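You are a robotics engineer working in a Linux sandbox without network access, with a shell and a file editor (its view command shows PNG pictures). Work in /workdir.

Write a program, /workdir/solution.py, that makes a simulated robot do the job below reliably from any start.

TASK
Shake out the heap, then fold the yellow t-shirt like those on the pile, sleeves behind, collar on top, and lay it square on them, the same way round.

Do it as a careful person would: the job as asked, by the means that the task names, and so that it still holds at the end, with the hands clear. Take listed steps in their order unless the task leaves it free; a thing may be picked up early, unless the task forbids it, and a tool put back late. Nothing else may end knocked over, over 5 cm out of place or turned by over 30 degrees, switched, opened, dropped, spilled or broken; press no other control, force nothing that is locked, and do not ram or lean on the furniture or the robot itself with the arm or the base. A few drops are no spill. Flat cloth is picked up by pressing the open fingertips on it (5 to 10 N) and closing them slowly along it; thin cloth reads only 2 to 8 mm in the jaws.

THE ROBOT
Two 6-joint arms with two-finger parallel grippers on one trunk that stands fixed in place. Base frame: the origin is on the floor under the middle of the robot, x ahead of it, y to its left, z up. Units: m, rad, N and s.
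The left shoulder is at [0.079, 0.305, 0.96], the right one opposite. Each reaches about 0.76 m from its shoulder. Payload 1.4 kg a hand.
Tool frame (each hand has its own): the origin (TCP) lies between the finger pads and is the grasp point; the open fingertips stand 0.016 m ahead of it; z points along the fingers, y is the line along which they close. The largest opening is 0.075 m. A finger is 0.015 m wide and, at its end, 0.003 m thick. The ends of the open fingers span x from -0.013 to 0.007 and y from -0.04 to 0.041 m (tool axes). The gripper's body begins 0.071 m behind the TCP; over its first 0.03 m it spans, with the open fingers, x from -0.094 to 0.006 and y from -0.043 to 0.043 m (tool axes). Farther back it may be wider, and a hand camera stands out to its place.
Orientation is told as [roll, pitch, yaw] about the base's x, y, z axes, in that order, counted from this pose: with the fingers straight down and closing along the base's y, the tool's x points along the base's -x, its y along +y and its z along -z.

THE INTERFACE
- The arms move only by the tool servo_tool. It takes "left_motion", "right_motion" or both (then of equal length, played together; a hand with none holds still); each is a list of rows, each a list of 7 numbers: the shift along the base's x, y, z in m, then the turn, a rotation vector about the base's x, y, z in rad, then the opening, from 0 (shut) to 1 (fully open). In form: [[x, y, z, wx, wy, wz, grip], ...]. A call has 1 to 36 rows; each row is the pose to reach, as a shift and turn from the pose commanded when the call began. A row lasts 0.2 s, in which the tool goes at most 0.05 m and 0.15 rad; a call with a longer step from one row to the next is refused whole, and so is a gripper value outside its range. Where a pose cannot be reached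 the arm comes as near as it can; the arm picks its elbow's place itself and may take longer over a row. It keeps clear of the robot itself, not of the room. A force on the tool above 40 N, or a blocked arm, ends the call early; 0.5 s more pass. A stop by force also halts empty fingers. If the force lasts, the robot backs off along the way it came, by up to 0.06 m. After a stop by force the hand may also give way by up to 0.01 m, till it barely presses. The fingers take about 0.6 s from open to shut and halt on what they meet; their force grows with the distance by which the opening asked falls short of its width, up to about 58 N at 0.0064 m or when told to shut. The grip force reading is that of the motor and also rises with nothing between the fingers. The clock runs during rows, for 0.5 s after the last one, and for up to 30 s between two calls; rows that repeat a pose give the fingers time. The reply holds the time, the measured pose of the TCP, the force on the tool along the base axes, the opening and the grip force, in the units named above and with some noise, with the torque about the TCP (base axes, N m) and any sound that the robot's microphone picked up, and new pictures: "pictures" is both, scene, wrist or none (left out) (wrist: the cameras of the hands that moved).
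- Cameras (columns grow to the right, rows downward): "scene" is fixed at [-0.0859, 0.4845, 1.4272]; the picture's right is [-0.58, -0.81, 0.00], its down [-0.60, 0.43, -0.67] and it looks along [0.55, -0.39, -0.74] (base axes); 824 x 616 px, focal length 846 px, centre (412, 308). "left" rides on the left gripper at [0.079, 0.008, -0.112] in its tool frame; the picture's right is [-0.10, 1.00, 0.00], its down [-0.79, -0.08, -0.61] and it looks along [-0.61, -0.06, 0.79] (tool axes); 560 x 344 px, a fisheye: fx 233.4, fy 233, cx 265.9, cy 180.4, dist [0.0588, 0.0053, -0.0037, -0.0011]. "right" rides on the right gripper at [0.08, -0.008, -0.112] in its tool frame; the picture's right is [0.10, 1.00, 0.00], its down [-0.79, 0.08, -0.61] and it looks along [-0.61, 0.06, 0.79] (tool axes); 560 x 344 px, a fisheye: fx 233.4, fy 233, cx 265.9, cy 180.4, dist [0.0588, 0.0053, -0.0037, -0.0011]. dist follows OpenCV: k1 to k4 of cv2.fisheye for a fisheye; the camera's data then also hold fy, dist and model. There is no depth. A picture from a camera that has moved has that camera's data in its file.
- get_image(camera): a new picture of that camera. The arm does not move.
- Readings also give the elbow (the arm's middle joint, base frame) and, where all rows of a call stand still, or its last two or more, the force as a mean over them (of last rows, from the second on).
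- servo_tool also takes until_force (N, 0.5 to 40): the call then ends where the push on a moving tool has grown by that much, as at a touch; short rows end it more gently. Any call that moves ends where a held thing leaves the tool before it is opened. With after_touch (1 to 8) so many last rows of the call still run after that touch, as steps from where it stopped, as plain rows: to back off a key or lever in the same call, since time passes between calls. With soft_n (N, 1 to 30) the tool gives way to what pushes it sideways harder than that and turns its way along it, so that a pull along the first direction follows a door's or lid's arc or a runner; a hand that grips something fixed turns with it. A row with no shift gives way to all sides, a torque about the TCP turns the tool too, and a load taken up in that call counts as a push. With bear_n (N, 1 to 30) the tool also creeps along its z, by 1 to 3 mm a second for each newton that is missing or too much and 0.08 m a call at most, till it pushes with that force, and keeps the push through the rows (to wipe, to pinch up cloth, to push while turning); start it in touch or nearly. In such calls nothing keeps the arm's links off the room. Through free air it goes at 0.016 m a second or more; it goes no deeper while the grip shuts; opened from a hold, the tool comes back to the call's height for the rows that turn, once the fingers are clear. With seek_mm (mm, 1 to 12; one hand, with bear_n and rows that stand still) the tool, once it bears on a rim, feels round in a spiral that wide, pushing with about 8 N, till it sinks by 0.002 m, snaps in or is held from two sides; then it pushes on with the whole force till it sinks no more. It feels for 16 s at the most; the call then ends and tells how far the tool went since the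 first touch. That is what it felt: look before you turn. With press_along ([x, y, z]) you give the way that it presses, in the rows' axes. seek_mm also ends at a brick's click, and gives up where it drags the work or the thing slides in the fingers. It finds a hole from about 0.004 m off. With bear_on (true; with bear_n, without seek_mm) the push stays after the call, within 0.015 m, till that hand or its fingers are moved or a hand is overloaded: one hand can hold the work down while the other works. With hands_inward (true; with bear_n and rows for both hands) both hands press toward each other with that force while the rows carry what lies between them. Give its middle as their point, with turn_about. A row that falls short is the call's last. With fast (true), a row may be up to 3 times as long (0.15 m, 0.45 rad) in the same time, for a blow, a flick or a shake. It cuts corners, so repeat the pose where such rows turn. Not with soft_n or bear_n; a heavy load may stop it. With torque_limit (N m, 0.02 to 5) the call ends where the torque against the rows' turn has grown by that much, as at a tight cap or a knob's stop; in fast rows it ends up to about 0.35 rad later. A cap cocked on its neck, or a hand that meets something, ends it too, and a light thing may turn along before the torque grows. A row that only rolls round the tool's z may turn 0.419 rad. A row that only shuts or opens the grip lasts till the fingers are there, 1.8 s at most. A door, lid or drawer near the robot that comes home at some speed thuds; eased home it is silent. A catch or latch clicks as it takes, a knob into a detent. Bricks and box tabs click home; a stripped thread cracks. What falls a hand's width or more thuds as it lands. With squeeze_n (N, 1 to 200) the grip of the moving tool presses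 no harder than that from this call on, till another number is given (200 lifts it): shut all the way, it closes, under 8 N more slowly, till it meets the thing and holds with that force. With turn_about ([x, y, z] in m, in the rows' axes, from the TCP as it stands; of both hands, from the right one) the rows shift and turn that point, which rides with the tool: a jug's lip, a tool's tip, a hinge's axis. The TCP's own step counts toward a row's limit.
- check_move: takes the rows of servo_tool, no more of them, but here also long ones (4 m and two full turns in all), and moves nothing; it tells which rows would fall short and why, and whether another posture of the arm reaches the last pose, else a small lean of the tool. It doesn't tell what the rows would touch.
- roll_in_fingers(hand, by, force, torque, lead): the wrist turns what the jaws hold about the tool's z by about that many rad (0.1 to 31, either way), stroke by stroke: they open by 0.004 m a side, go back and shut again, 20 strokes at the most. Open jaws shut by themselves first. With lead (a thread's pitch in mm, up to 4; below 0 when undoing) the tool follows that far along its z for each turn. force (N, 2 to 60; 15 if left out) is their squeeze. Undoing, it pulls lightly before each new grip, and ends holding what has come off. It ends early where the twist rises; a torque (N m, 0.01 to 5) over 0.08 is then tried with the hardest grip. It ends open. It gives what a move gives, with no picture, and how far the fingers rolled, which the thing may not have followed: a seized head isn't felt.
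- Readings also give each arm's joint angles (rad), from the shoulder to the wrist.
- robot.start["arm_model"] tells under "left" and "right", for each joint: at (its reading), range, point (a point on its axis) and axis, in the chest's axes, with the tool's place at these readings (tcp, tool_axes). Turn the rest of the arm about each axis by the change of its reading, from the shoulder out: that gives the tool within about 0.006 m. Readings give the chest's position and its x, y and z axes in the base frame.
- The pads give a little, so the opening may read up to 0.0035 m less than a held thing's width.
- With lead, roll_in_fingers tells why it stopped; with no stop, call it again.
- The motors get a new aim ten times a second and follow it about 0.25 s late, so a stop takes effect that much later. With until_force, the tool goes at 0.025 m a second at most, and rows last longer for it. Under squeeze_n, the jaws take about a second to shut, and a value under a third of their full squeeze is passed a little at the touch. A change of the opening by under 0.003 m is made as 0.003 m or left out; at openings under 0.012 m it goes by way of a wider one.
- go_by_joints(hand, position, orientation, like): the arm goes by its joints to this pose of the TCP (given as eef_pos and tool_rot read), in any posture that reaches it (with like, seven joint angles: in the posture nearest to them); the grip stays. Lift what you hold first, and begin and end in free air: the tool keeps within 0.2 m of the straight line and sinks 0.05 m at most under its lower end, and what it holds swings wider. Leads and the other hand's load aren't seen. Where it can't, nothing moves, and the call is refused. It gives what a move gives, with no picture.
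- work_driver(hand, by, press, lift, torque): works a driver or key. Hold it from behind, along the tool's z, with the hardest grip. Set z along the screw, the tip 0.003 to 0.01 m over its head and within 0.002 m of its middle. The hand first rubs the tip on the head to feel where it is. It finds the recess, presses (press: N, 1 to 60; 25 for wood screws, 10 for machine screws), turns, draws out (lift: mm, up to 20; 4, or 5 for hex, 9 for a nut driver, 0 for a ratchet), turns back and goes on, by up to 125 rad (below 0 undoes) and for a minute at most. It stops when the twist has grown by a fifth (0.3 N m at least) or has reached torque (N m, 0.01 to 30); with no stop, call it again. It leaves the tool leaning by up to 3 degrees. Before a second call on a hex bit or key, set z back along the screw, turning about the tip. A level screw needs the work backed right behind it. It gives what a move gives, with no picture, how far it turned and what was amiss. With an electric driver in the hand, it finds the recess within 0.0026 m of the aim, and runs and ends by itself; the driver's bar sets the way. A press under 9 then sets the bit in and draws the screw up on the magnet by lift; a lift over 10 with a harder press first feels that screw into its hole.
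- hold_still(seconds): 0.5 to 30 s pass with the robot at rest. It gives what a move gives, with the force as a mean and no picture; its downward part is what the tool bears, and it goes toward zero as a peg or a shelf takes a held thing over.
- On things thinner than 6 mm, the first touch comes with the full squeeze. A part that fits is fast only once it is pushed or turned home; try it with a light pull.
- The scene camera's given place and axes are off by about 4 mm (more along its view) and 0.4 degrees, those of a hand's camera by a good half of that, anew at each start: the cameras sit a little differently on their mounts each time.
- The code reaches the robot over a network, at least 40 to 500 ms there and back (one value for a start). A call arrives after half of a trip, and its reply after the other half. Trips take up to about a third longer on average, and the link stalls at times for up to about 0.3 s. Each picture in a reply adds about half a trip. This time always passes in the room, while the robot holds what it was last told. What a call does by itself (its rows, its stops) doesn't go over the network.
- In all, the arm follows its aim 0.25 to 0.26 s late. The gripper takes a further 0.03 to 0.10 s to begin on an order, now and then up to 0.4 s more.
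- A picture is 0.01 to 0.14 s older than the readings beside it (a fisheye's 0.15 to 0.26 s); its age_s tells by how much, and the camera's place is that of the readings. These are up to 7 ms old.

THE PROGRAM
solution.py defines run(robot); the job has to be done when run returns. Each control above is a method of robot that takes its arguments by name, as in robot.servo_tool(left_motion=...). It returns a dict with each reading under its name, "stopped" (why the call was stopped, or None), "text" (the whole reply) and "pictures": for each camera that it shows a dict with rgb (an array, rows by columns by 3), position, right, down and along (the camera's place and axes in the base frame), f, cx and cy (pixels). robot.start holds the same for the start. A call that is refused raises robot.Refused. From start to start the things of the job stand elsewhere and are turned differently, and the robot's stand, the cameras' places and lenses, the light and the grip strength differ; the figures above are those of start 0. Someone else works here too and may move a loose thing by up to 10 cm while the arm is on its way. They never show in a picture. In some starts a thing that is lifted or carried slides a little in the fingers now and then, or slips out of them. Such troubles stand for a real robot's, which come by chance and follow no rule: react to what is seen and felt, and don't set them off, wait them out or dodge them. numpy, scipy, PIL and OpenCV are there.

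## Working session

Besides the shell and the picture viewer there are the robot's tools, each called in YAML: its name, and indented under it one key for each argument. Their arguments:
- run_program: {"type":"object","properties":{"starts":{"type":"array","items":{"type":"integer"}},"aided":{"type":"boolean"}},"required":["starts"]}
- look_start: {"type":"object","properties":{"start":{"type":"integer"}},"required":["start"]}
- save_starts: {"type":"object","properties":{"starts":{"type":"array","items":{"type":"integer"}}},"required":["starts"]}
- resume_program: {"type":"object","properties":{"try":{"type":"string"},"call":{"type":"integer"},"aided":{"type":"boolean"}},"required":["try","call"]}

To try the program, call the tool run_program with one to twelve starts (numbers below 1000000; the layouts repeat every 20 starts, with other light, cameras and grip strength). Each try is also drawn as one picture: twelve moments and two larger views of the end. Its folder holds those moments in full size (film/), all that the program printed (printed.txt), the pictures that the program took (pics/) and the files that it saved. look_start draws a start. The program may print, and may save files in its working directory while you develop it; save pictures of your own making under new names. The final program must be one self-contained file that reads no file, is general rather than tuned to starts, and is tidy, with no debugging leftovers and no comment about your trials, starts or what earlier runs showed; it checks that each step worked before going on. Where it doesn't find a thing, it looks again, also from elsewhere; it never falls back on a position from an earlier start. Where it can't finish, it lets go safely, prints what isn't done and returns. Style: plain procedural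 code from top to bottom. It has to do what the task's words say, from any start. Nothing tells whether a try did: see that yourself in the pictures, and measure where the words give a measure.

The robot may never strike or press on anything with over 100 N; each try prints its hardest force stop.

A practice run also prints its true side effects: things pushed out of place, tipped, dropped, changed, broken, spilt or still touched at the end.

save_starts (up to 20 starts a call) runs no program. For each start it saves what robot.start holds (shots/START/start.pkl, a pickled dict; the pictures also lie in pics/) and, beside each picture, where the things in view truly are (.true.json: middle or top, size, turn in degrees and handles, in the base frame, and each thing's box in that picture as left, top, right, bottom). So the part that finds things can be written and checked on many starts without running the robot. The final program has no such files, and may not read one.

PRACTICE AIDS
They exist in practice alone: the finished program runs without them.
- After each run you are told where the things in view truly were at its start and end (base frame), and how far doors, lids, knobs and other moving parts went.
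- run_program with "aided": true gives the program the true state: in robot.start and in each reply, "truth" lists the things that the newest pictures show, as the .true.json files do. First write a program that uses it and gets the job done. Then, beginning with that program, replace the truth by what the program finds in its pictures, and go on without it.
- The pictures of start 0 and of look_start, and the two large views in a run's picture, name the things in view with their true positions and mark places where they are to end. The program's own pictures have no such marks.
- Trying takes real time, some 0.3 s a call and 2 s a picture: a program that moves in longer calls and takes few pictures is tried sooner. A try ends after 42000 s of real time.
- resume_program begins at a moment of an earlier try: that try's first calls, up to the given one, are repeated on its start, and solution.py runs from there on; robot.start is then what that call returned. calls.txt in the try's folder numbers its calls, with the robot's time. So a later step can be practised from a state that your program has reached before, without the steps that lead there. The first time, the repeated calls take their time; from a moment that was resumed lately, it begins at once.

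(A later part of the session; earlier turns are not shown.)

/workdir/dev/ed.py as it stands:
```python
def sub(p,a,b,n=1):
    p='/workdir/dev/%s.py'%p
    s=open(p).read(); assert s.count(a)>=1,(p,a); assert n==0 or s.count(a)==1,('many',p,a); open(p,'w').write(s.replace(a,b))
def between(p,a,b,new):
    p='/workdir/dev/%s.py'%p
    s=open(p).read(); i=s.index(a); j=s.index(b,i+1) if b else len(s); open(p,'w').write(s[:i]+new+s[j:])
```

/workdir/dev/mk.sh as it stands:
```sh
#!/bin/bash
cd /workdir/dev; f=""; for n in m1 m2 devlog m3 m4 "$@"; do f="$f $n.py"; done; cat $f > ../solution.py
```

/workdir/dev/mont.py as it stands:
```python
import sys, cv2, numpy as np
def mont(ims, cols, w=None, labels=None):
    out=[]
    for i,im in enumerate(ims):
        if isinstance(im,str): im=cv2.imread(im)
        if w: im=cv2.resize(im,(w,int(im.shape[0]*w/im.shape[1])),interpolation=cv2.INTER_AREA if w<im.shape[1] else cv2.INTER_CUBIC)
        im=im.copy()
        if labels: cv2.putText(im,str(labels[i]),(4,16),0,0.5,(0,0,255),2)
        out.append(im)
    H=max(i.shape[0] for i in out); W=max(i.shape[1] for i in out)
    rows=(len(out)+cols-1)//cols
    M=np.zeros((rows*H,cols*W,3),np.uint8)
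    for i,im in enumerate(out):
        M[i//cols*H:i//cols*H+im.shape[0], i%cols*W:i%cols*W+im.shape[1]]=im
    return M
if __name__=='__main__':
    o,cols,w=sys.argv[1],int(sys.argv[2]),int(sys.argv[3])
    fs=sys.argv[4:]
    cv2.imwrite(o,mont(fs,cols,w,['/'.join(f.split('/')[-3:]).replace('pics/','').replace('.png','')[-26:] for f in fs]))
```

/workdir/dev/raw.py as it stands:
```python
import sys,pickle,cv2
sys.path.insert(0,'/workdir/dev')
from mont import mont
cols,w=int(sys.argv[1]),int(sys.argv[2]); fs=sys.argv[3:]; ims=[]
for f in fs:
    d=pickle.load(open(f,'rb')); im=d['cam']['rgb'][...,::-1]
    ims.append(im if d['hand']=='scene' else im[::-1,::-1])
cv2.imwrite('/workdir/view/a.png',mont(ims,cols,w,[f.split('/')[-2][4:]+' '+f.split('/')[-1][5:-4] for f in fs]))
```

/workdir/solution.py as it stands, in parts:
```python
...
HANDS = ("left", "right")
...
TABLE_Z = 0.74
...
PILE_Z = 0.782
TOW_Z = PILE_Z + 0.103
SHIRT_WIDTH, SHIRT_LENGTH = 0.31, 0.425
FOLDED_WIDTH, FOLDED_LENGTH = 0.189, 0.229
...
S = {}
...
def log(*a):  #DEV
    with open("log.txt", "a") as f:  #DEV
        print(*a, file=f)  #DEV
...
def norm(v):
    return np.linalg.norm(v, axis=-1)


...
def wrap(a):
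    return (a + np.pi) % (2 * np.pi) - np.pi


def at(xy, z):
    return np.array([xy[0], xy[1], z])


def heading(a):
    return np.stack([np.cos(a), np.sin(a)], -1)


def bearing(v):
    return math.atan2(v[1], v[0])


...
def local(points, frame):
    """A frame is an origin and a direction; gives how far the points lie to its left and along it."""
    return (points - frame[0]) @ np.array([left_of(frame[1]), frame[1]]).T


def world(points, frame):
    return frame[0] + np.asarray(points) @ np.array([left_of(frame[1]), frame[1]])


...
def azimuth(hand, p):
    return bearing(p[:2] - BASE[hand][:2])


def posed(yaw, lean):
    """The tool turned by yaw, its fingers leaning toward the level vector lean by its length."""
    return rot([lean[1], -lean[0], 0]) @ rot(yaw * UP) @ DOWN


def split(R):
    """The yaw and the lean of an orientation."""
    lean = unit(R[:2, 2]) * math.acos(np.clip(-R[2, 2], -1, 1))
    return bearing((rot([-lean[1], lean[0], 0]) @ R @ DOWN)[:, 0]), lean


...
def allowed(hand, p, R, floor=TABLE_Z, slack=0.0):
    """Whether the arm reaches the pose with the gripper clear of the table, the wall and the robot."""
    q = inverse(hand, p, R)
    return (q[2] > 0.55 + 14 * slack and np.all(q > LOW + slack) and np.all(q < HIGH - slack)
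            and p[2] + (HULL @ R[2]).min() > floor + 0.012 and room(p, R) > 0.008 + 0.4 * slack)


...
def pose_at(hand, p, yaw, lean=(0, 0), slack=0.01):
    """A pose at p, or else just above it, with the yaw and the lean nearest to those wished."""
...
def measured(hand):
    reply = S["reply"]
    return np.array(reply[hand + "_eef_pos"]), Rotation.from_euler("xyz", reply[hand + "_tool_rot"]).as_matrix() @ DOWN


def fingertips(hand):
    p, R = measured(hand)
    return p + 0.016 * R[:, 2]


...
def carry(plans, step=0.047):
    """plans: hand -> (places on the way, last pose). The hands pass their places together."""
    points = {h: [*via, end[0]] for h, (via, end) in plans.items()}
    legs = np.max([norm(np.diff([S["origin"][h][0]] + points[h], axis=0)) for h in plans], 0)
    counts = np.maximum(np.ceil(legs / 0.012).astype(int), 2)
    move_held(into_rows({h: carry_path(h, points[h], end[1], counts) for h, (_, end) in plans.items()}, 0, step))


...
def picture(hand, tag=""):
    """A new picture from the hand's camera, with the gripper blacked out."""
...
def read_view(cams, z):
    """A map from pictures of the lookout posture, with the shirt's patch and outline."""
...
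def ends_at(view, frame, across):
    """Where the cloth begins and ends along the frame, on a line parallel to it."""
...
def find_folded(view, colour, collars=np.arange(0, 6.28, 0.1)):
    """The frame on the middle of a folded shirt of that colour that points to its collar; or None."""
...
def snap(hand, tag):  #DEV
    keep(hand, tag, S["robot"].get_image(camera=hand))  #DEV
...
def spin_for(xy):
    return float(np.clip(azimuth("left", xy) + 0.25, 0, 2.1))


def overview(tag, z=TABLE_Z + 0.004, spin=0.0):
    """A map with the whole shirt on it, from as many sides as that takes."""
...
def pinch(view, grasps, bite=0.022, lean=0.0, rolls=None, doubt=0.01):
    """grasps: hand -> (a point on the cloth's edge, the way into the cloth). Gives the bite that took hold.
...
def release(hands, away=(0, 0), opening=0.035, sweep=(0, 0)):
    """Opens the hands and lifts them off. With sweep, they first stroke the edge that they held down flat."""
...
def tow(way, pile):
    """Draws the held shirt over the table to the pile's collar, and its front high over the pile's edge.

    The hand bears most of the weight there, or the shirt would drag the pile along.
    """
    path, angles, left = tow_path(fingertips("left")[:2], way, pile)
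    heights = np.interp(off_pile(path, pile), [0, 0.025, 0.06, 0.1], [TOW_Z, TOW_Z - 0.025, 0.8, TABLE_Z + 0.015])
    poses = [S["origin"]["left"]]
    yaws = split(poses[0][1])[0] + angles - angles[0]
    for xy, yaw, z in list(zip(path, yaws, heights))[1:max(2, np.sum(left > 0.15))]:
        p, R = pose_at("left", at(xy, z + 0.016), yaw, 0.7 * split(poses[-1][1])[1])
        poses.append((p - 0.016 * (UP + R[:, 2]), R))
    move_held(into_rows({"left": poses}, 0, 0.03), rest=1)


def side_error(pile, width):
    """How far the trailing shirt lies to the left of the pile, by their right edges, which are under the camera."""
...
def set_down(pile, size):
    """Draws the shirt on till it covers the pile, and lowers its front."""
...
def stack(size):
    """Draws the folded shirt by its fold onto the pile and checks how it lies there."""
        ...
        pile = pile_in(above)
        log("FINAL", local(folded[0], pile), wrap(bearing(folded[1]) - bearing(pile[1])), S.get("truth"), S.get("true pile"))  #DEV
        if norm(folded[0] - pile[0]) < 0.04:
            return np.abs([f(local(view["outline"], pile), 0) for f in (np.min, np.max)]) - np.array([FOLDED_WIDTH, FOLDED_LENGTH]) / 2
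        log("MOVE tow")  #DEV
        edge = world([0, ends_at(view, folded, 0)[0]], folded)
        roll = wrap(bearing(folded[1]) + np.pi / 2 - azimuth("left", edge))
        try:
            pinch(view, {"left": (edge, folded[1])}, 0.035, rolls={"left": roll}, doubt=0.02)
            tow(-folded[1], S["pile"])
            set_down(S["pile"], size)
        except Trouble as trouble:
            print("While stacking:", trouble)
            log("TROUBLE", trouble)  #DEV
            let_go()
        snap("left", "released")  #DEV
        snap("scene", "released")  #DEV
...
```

View /workdir/view/b.png

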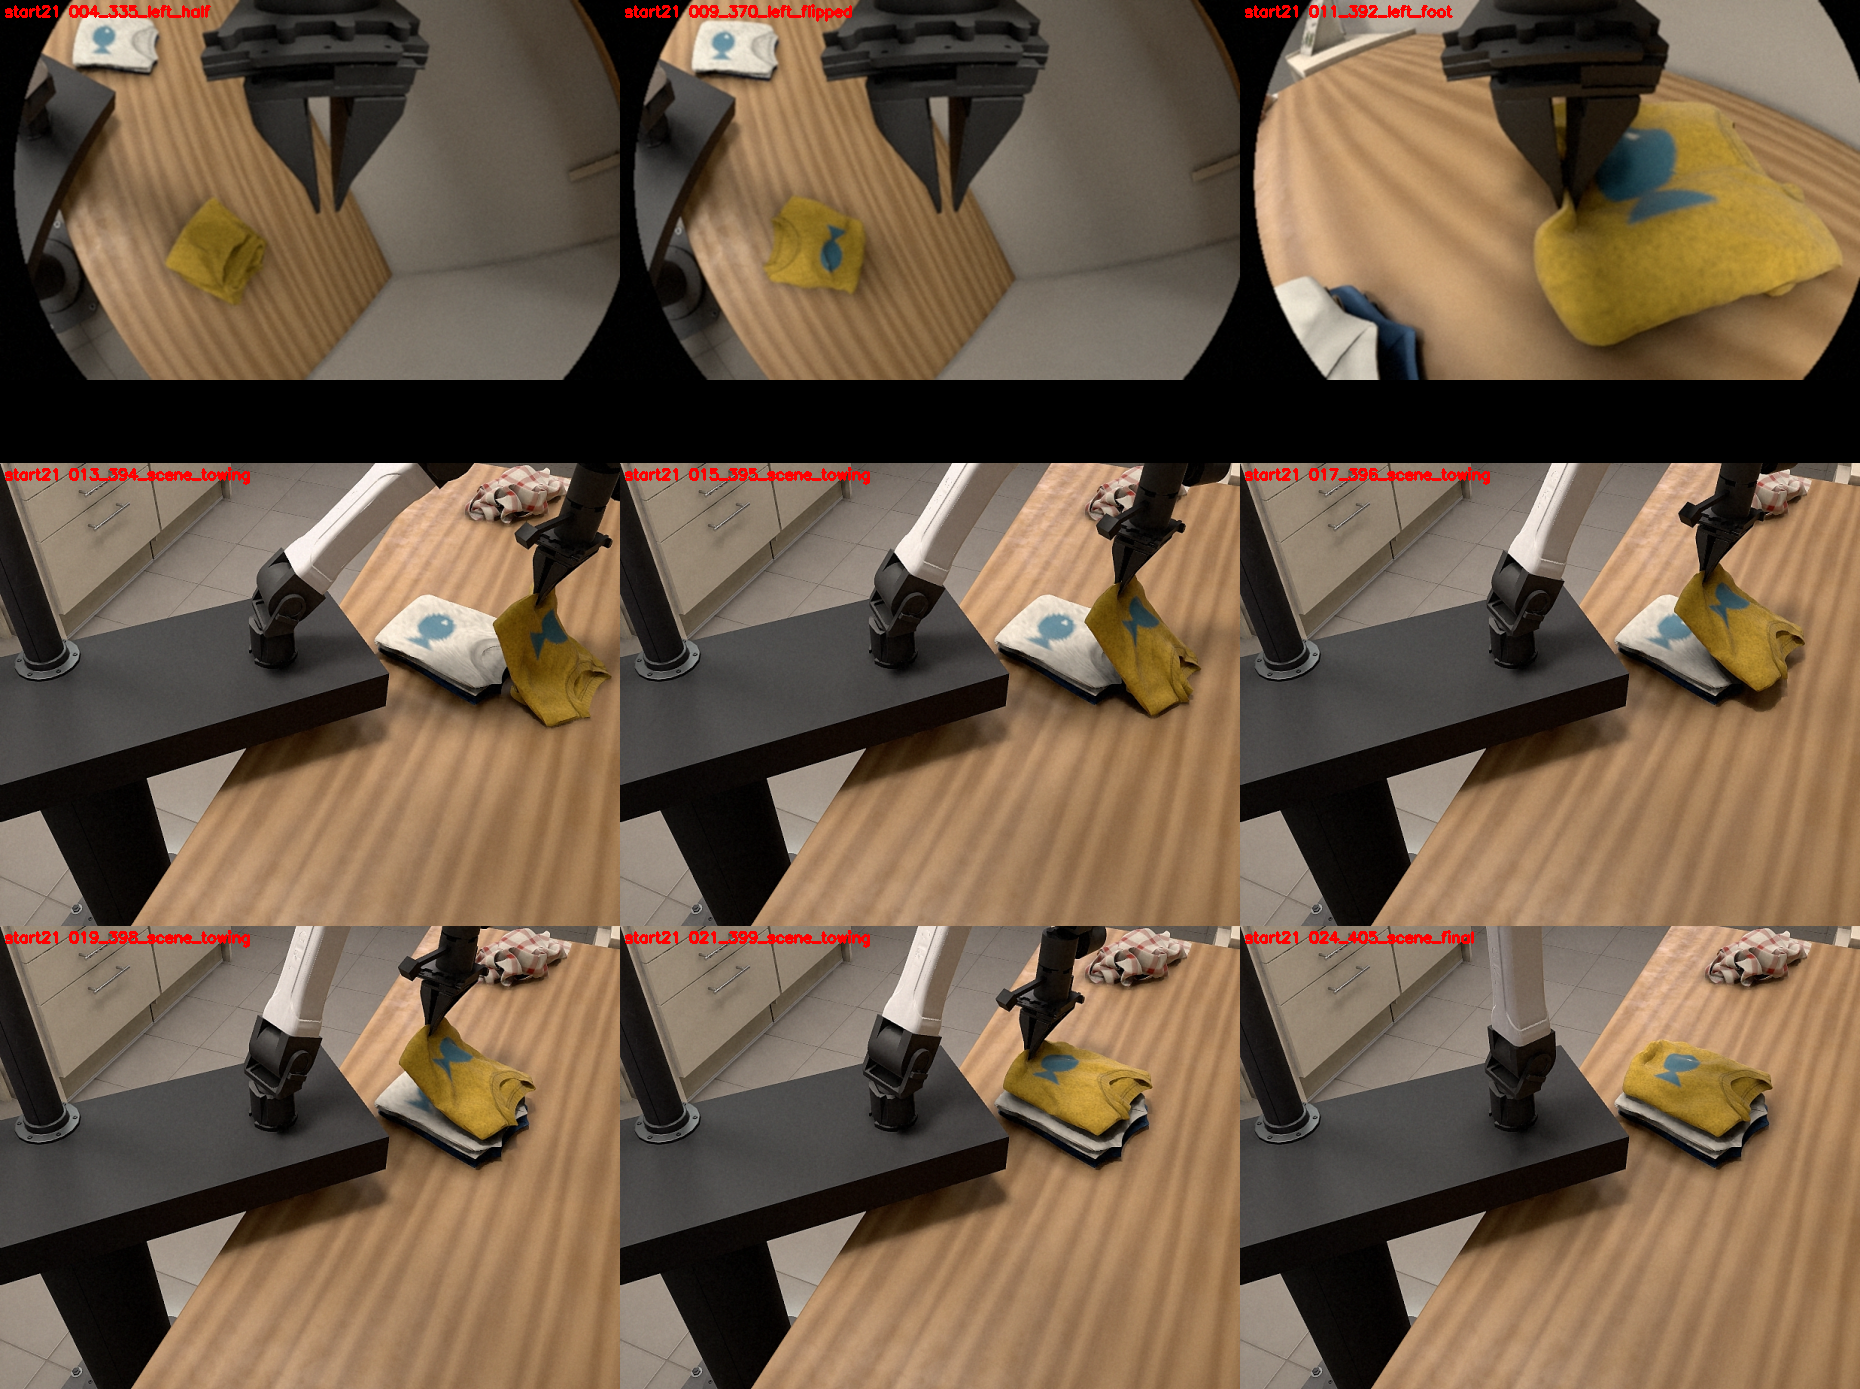

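View /workdir/runs/024_start21/film.png

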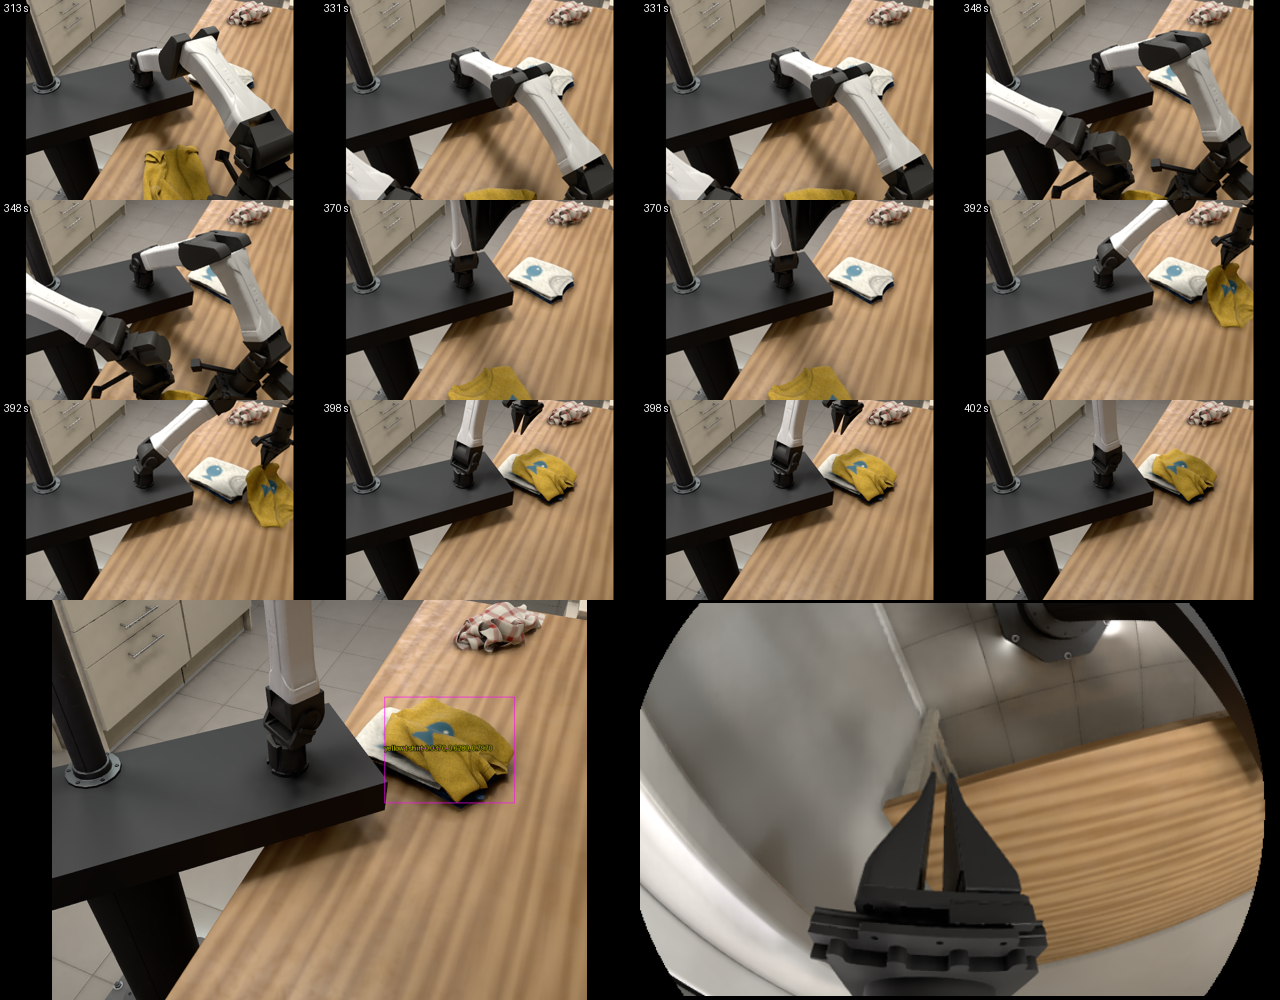

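```bash
cd /workdir/dev; sed -n '26,36p' ../runs/023_start21/calls.txt; cat > /tmp/e.py <<'EOF'
import sys; sys.path.insert(0,'/workdir/dev')
from ed import *
between('m4','def set_down(pile, size):','def stack(size):','''def set_down(pile, size):
    """Draws the shirt's tail steeply up the pile's edge, so that it does not drag, and lowers the shirt about it."""
    across = local(fingertips("left")[:2], pile)[0] / 2 - side_error(pile, size[0])
    length = (FOLDED_LENGTH + size[1]) / 2 - 0.017
    arc = [(length - slack) * heading(angle) for slack, angle in ((0.06, 0.96), (0.014, 0.96), (0.012, 0.7), (0.007, 0.4), (-0.002, 0.14))]
    places = [at(world([across, FOLDED_LENGTH / 2 - gone], pile), PILE_Z + height + 0.016) for gone, height in arc]
    yaw = split(measured("left")[1])[0]
    while not allowed("left", places[-1], posed(yaw, (0, 0))) and norm(places[-1] - places[-2]) > 0.02:
        places[-1] = places[-1] + 0.002 * at(pile[1], 0.5)
    for place in places[:-1] * S.get("steps", 0):  #DEV
        carry({"left": ([], pose_at("left", place, yaw, slack=0))}, 0.03)  #DEV
        snap("left", "towing"); snap("scene", "towing")  #DEV
    if S.get("steps"): places = places[-1:]  #DEV
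    carry({"left": (places[:-1], pose_at("left", places[-1], yaw, slack=0))}, 0.03)
    snap("left", "laid")  #DEV
    beyond = places[-1] - at(0.03 * pile[1], 0)
    release(["left"], opening=0.025, sweep=-0.025 * pile[1] * allowed("left", beyond, posed(yaw, (0, 0))))


''')
EOF
python3 /tmp/e.py; cat > x_tow.py <<'EOF'


def run(robot):
    S.update(robot=robot, reply=robot.start, grip={"left": 0, "right": 0.1}, limit=1e9, steps=1,
             weight=np.array([[21398., 3522., -13123.], [3522., 29907., -2011.], [-13123., -2011., 14535.]]), evidence=np.array([-533.5, 1200., 508.7]))
    S["origin"] = {h: measured(h) for h in HANDS}
    S["pile"] = (np.array([0.018, 0.651]), np.array([0.869, 0.495]))
    size = [0.204, 0.23] if robot.start["t"] < 384.3 else [0.198, 0.214]
    try:
        tow(np.array([0.995, 0.1]), S["pile"])
        snap("scene", "towing")
        set_down(S["pile"], size)
        snap("left", "released"); snap("scene", "released")
        view = overview("final", PILE_Z + 0.015, spin_for(S["pile"][0]))
        snap("scene", "final")
    except Exception:
        import traceback
        log(traceback.format_exc())
EOF
./mk.sh x_tow; python3 -c "import ast;ast.parse(open('/workdir/solution.py').read())"
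```

```text
26 52.8 s servo_tool
27 57.8 s servo_tool
28 60.6 s servo_tool
29 60.6 s get_image
30 64.9 s servo_tool
31 67.2 s servo_tool
32 71.2 s servo_tool
33 71.3 s get_image
34 76.0 s servo_tool
35 76.1 s get_image
36 76.2 s get_image
```

resume_program:
  try: "024_start21"
  call: 176
  aided: true

```text
start 21: the program ran to its end; ended at 406 s after 24 calls; force stops 0; side effects: none; picture: runs/025_start21/film.png
truly, at the start (base frame, m): yellow t-shirt middle [0.314, 0.372, 0.767], its own corners (two of the hem, then the upper outer ends) [[0.301, 0.428, 0.742], [0.244, 0.367, 0.742], [0.228, 0.327, 0.741], [0.363, 0.45, 0.741]], the middle of its top edge [0.335, 0.27, 0.749], 20% lying open; folded white t-shirt middle [0.046, 0.622, 0.771], turned -60.0 degrees; folded blue t-shirt middle [0.053, 0.629, 0.75], turned -62.0 degrees
truly, at the end (base frame, m): yellow t-shirt middle [0.036, 0.621, 0.8], its own corners (two of the hem, then the upper outer ends) [[0.046, 0.708, 0.799], [0.093, 0.605, 0.787], [0.102, 0.656, 0.796], [0.054, 0.72, 0.792]], the middle of its top edge [0.159, 0.64, 0.783], 27% lying open
```

```bash
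cd /workdir; cut -c1-230 runs/025_start21/log.txt; python3 dev/raw.py 3 620 runs/025_start21/shot_*scene*; cp view/a.png view/b.png;  python3 dev/raw.py 3 620 runs/025_start21/shot_*left*
```

```text
  t=391.7 (162s) left to [0.132 0.732 0.873] y1.9 [0. 0.] err [-0.002  0.004 -0.01 ] [-0.006 -0.014 -0.021] F [1.7, 10.6, 0.1] open 0.0033   
  t=393.1 (24s) left to [0.07  0.684 0.901] y2.1 [0. 0.] err [-0.001  0.001 -0.008] [-0.006 -0.015 -0.017] F [-1.3, 6.8, 0.9] open 0.0033   
    folded white t-shirt [0.046, 0.622, 0.771] -60.0 0
    folded blue t-shirt [0.053, 0.629, 0.75] -62.0 0
SNAP 1 towing scene [[0.137, 0.775, 0.75], [0.194, 0.661, 0.742], [0.18, 0.726, 0.753], [0.139, 0.78, 0.751]] [0.238, 0.718, 0.742] 0.22 0.891
    folded white t-shirt [0.046, 0.622, 0.771] -60.0 0
    folded blue t-shirt [0.053, 0.629, 0.75] -62.0 0
SNAP 2 towing left [[0.137, 0.775, 0.75], [0.194, 0.661, 0.742], [0.18, 0.726, 0.753], [0.139, 0.78, 0.751]] [0.238, 0.718, 0.742] 0.22 0.891
EDGES 0.09199999999999997 0.07949999999999996 [0.004 0.062]
  t=394.6 (21s) left to [0.048 0.654 0.923] y2.1 [ 0. -0.] err [0.001 0.002 0.001] [ 0.009 -0.006  0.007] F [0.6, 3.6, -0.1] open 0.0033   
    folded white t-shirt [0.046, 0.622, 0.771] -60.0 0
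    folded blue t-shirt [0.053, 0.629, 0.75] -62.0 0
SNAP 3 towing left [[0.11, 0.756, 0.784], [0.178, 0.656, 0.78], [0.155, 0.698, 0.777], [0.111, 0.762, 0.785]] [0.189, 0.677, 0.746] 0.2 0.922
    folded white t-shirt [0.046, 0.622, 0.771] -60.0 0
    folded blue t-shirt [0.053, 0.629, 0.75] -62.0 0
SNAP 4 towing scene [[0.11, 0.756, 0.784], [0.177, 0.655, 0.78], [0.155, 0.698, 0.777], [0.111, 0.762, 0.786]] [0.189, 0.677, 0.745] 0.19 0.922
  t=395.8 (17s) left to [0.025 0.641 0.961] y2.1 [ 0. -0.] err [-0.002 -0.     0.   ] [-0.004  0.003  0.002] F [1.4, -0.8, -3.2] open 0.0033   
    folded white t-shirt [0.046, 0.622, 0.771] -60.0 0
    folded blue t-shirt [0.053, 0.629, 0.75] -62.0 0
SNAP 5 towing left [[0.05, 0.712, 0.795], [0.093, 0.606, 0.783], [0.108, 0.662, 0.788], [0.057, 0.724, 0.786]] [0.168, 0.646, 0.774] 0.2 0.958
    folded white t-shirt [0.046, 0.622, 0.771] -60.0 0
    folded blue t-shirt [0.053, 0.629, 0.75] -62.0 0
SNAP 6 towing scene [[0.05, 0.712, 0.795], [0.093, 0.606, 0.783], [0.108, 0.662, 0.788], [0.057, 0.724, 0.786]] [0.168, 0.646, 0.774] 0.19 0.958
  t=397.0 (17s) left to [-0.01   0.621  0.927] y2.1 [ 0. -0.] err [ 0. -0.  0.] [-0.004  0.003  0.002] F [-1.3, 5.5, 0.7] open 0.0033   
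    folded white t-shirt [0.046, 0.622, 0.771] -60.0 0
    folded blue t-shirt [0.053, 0.629, 0.75] -62.0 0
SNAP 7 towing left [[0.049, 0.711, 0.795], [0.093, 0.606, 0.784], [0.107, 0.66, 0.788], [0.057, 0.723, 0.788]] [0.169, 0.646, 0.776] 0.22 0.924
    folded white t-shirt [0.046, 0.622, 0.771] -60.0 0
    folded blue t-shirt [0.053, 0.629, 0.75] -62.0 0
SNAP 8 towing scene [[0.049, 0.711, 0.795], [0.093, 0.606, 0.784], [0.107, 0.66, 0.788], [0.057, 0.724, 0.788]] [0.169, 0.646, 0.776] 0.23 0.924
  t=398.4 (21s) left to [-0.041  0.603  0.878] y2.1 [ 0. -0.] err [ 0.    -0.001  0.001] [ 0.004  0.002 -0.004] F [0.3, 1.1, 1.7] open 0.0033   
    folded white t-shirt [0.046, 0.622, 0.771] -60.0 0
    folded blue t-shirt [0.053, 0.629, 0.75] -62.0 0
SNAP 9 towing left [[0.048, 0.709, 0.797], [0.093, 0.605, 0.786], [0.105, 0.659, 0.792], [0.056, 0.722, 0.791]] [0.168, 0.646, 0.779] 0.25 0.876
    folded white t-shirt [0.046, 0.622, 0.771] -60.0 0
    folded blue t-shirt [0.053, 0.629, 0.75] -62.0 0
SNAP 10 towing scene [[0.048, 0.709, 0.797], [0.093, 0.605, 0.786], [0.105, 0.659, 0.792], [0.056, 0.722, 0.791]] [0.168, 0.646, 0.779] 0.25 0.876
  t=399.6 (25s) left to [-0.061  0.592  0.828] y2.1 [0. 0.] err [-0.    -0.     0.001] [ 0.004  0.002 -0.   ] F [0.1, 0.1, 1.7] open 0.0033   
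    folded white t-shirt [0.046, 0.622, 0.771] -60.0 0
    folded blue t-shirt [0.053, 0.629, 0.75] -62.0 0
SNAP 11 laid left [[0.045, 0.707, 0.8], [0.093, 0.605, 0.788], [0.101, 0.655, 0.797], [0.053, 0.72, 0.793]] [0.159, 0.64, 0.783] 0.26 0.828
  t=402.1 (48s) left to [-0.083  0.579  0.94 ] y2.1 [-0.  0.] err [-0.002  0.    -0.005] [-0.008 -0.002  0.012] F [1.2, 1.3, -3.0] open 0.0253   
    folded white t-shirt [0.046, 0.622, 0.771] -60.0 0
    folded blue t-shirt [0.053, 0.629, 0.75] -62.0 0
SNAP 12 released left [[0.046, 0.708, 0.799], [0.093, 0.605, 0.787], [0.102, 0.656, 0.796], [0.054, 0.72, 0.792]] [0.159, 0.64, 0.783] 0.27 0.832
    folded white t-shirt [0.046, 0.622, 0.771] -60.0 0
    folded blue t-shirt [0.053, 0.629, 0.75] -62.0 0
SNAP 13 released scene [[0.046, 0.708, 0.799], [0.093, 0.605, 0.787], [0.102, 0.656, 0.796], [0.054, 0.72, 0.792]] [0.159, 0.64, 0.783] 0.27 0.832
  t=406.0 (7s) left to [0.024 0.658 1.251] y-2.6 [-0.1  0.8] err [-0.     0.001  0.002] [-0.004  0.013 -0.006] F [-1.4, -0.4, -3.1] open 0.0084   
  t=406.0 (7s) right to [ 0.38 -0.23  0.98] y0.3 [0. 0.] err [0.001 0.    0.002] [-0.004 -0.004 -0.003] F [0.9, -0.8, 1.8] open 0.0066   
SNAP 14 final left [[0.046, 0.708, 0.799], [0.093, 0.605, 0.787], [0.102, 0.656, 0.796], [0.054, 0.72, 0.792]] [0.159, 0.64, 0.783] 0.27 0.832
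SNAP 15 final scene [[0.046, 0.708, 0.799], [0.093, 0.605, 0.787], [0.102, 0.656, 0.796], [0.054, 0.72, 0.792]] [0.159, 0.64, 0.783] 0.27 0.832
```

View /workdir/view/b.png

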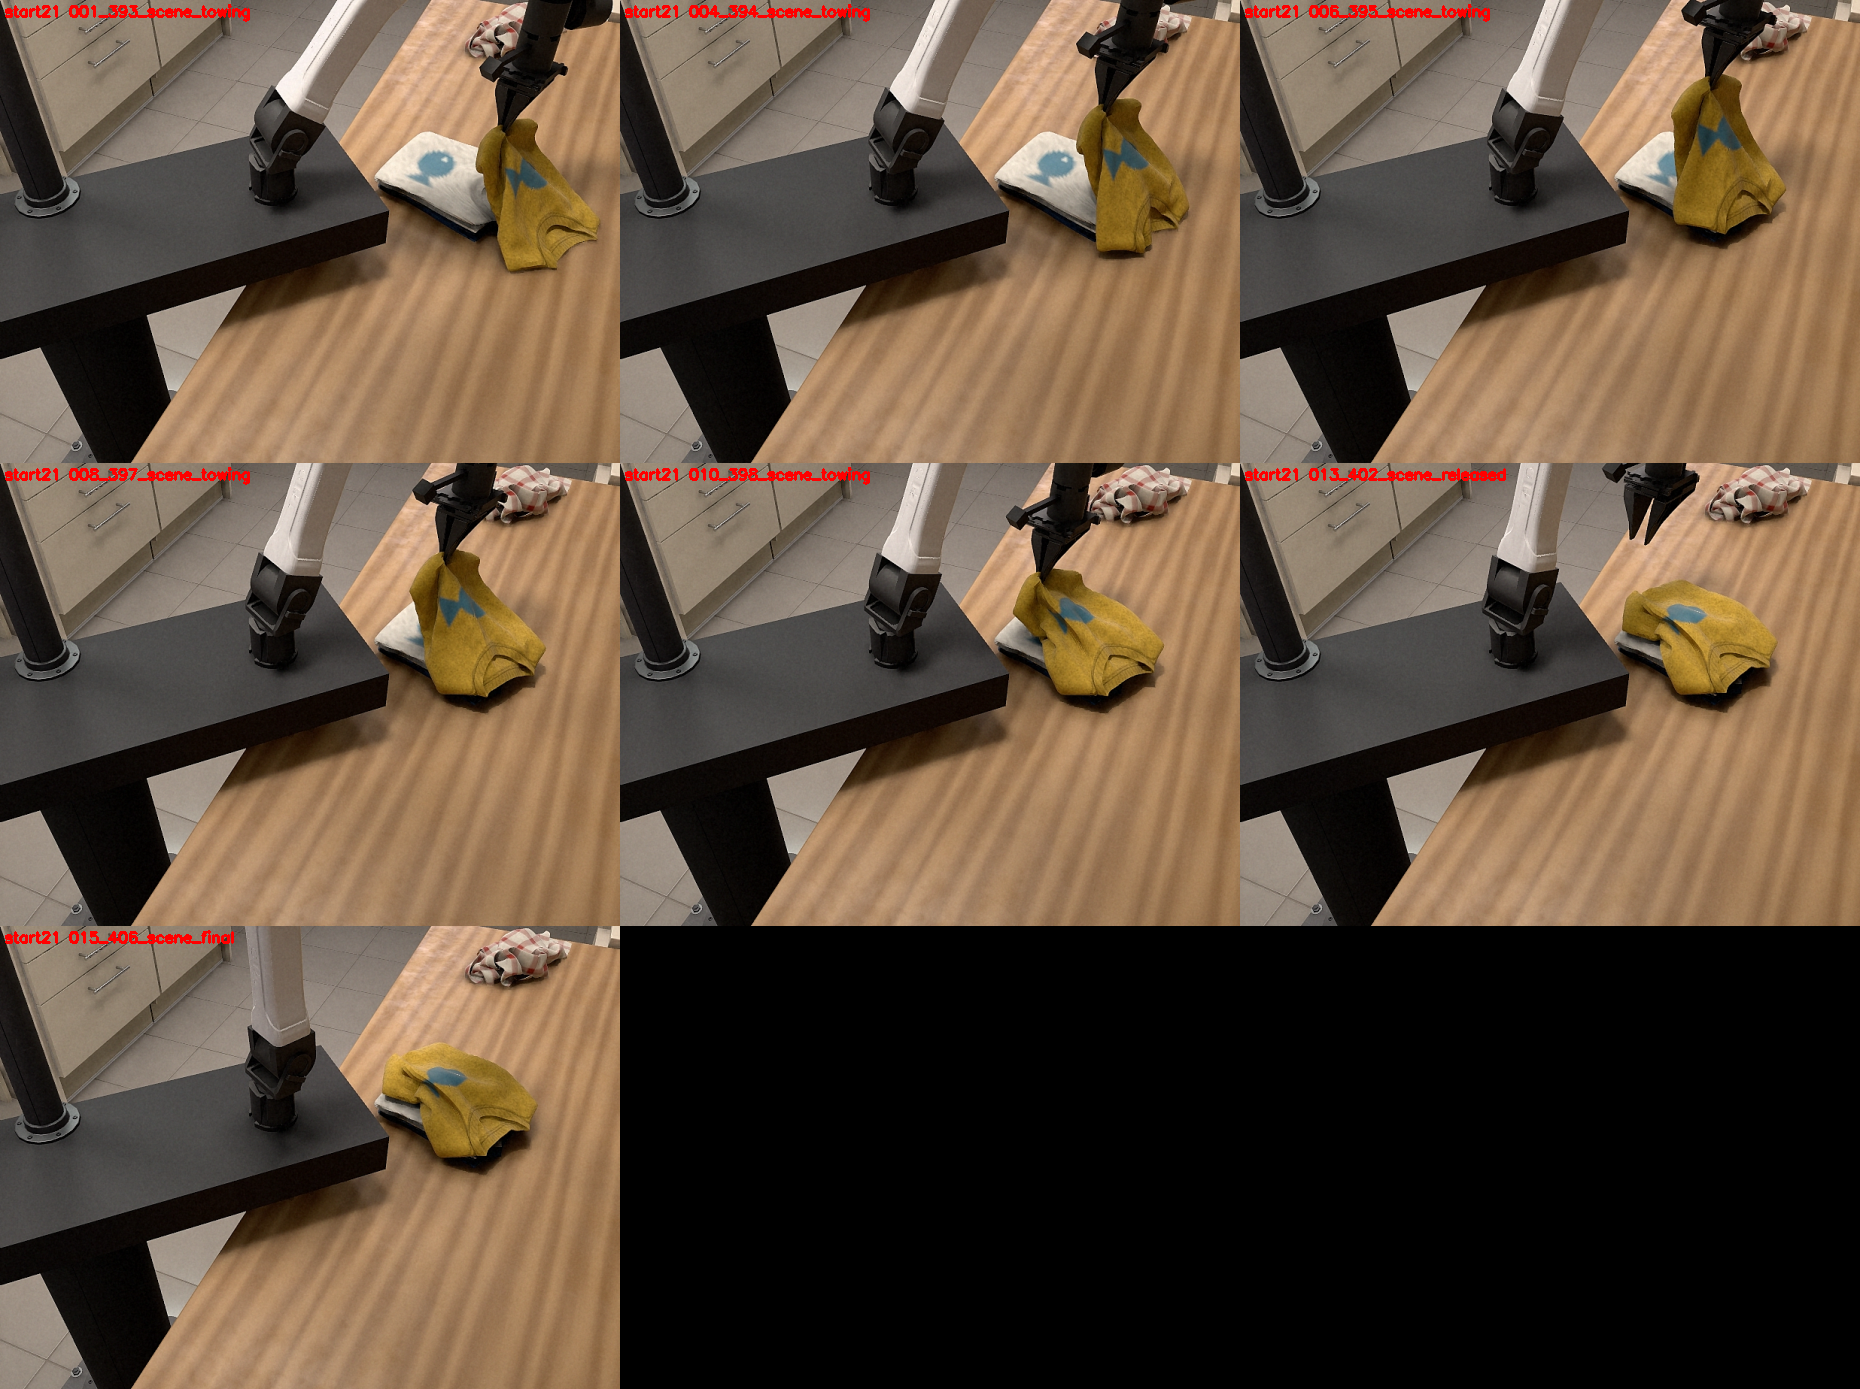

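View /workdir/view/a.png

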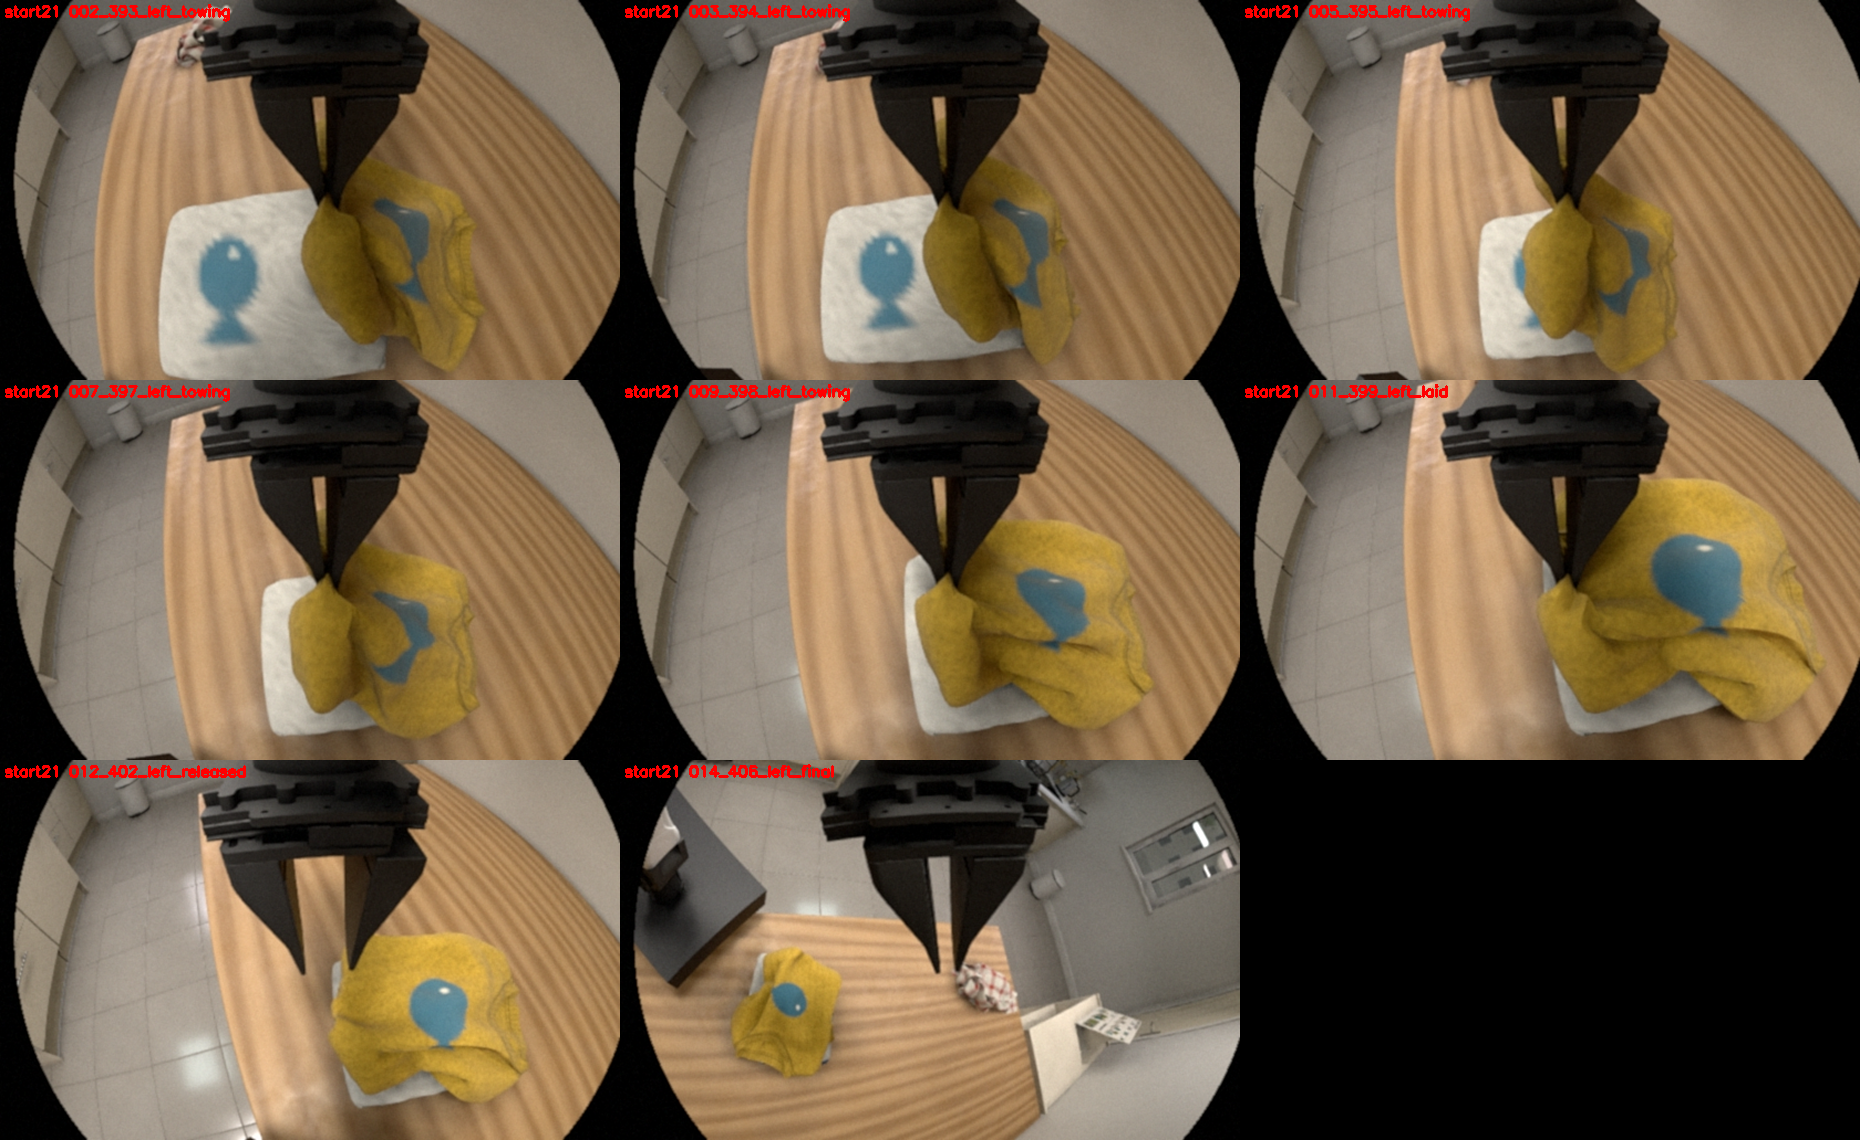

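```bash
cd /workdir/dev; cat > /tmp/e.py <<'EOF'
import sys; sys.path.insert(0,'/workdir/dev')
from ed import *
sub('m4','length = (FOLDED_LENGTH + size[1]) / 2 - 0.017','length = (FOLDED_LENGTH + size[1]) / 2 - 0.032')
sub('m4','((0.06, 0.96), (0.014, 0.96), (0.012, 0.7), (0.007, 0.4), (-0.002, 0.14))','((0.06, 0.8), (0.014, 0.76), (0.011, 0.56), (0.006, 0.35), (-0.002, 0.15))')
sub('m4','[TOW_Z, TOW_Z - 0.025, 0.8, TABLE_Z + 0.015]','[TOW_Z, TOW_Z - 0.015, 0.795, TABLE_Z + 0.015]')
sub('m1','TOW_Z = PILE_Z + 0.103','TOW_Z = PILE_Z + 0.073')
sub('m4','pinch(view, {"left": (edge, folded[1])}, 0.035, rolls={"left": roll}, doubt=0.02)','pinch(view, {"left": (edge, folded[1])}, 0.052, rolls={"left": roll}, doubt=0.02)\n            snap("left", "pinched")  #DEV')
EOF
python3 /tmp/e.py; cat > x_tow.py <<'EOF'


def run(robot):
    S.update(robot=robot, reply=robot.start, grip={"left": 0.1, "right": 0.1}, limit=1e9, steps=1,
             weight=np.array([[21398., 3522., -13123.], [3522., 29907., -2011.], [-13123., -2011., 14535.]]), evidence=np.array([-533.5, 1200., 508.7]))
    S["origin"] = {h: measured(h) for h in HANDS}
    S["pile"] = (np.array([0.018, 0.651]), np.array([0.869, 0.495]))
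    size = [0.204, 0.23]
    try:
        view = read_view([picture("left", "flipped")], TABLE_Z + 0.015)
        folded = find_folded(view, "yellow", np.pi + np.arange(-1, 1.01, 0.1))
        edge = world([0, ends_at(view, folded, 0)[0]], folded)
        roll = wrap(bearing(folded[1]) + np.pi / 2 - azimuth("left", edge))
        pinch(view, {"left": (edge, folded[1])}, 0.052, rolls={"left": roll}, doubt=0.02)
        snap("left", "pinched")
        tow(-folded[1], S["pile"])
        snap("scene", "towing")
        set_down(S["pile"], size)
        snap("left", "released"); snap("scene", "released")
        view = overview("final", PILE_Z + 0.015, spin_for(S["pile"][0]))
    except Exception:
        import traceback
        log(traceback.format_exc())
EOF
./mk.sh x_tow; python3 -c "import ast;ast.parse(open('/workdir/solution.py').read())"
```

```text
(no output)
```

resume_program:
  try: "024_start21"
  call: 171
  aided: true

```text
start 21: the program ran to its end; ended at 407 s after 30 calls; force stops 0; side effects: none; picture: runs/026_start21/film.png
truly, at the start (base frame, m): yellow t-shirt middle [0.314, 0.372, 0.767], its own corners (two of the hem, then the upper outer ends) [[0.301, 0.428, 0.742], [0.244, 0.367, 0.742], [0.228, 0.327, 0.741], [0.363, 0.45, 0.741]], the middle of its top edge [0.335, 0.27, 0.749], 20% lying open; folded white t-shirt middle [0.046, 0.622, 0.771], turned -60.0 degrees; folded blue t-shirt middle [0.053, 0.629, 0.75], turned -62.0 degrees
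truly, at the end (base frame, m): yellow t-shirt middle [0.025, 0.626, 0.799], its own corners (two of the hem, then the upper outer ends) [[0.031, 0.714, 0.799], [0.115, 0.617, 0.789], [0.074, 0.667, 0.793], [0.03, 0.718, 0.801]], the middle of its top edge [0.131, 0.677, 0.783], 28% lying open
```

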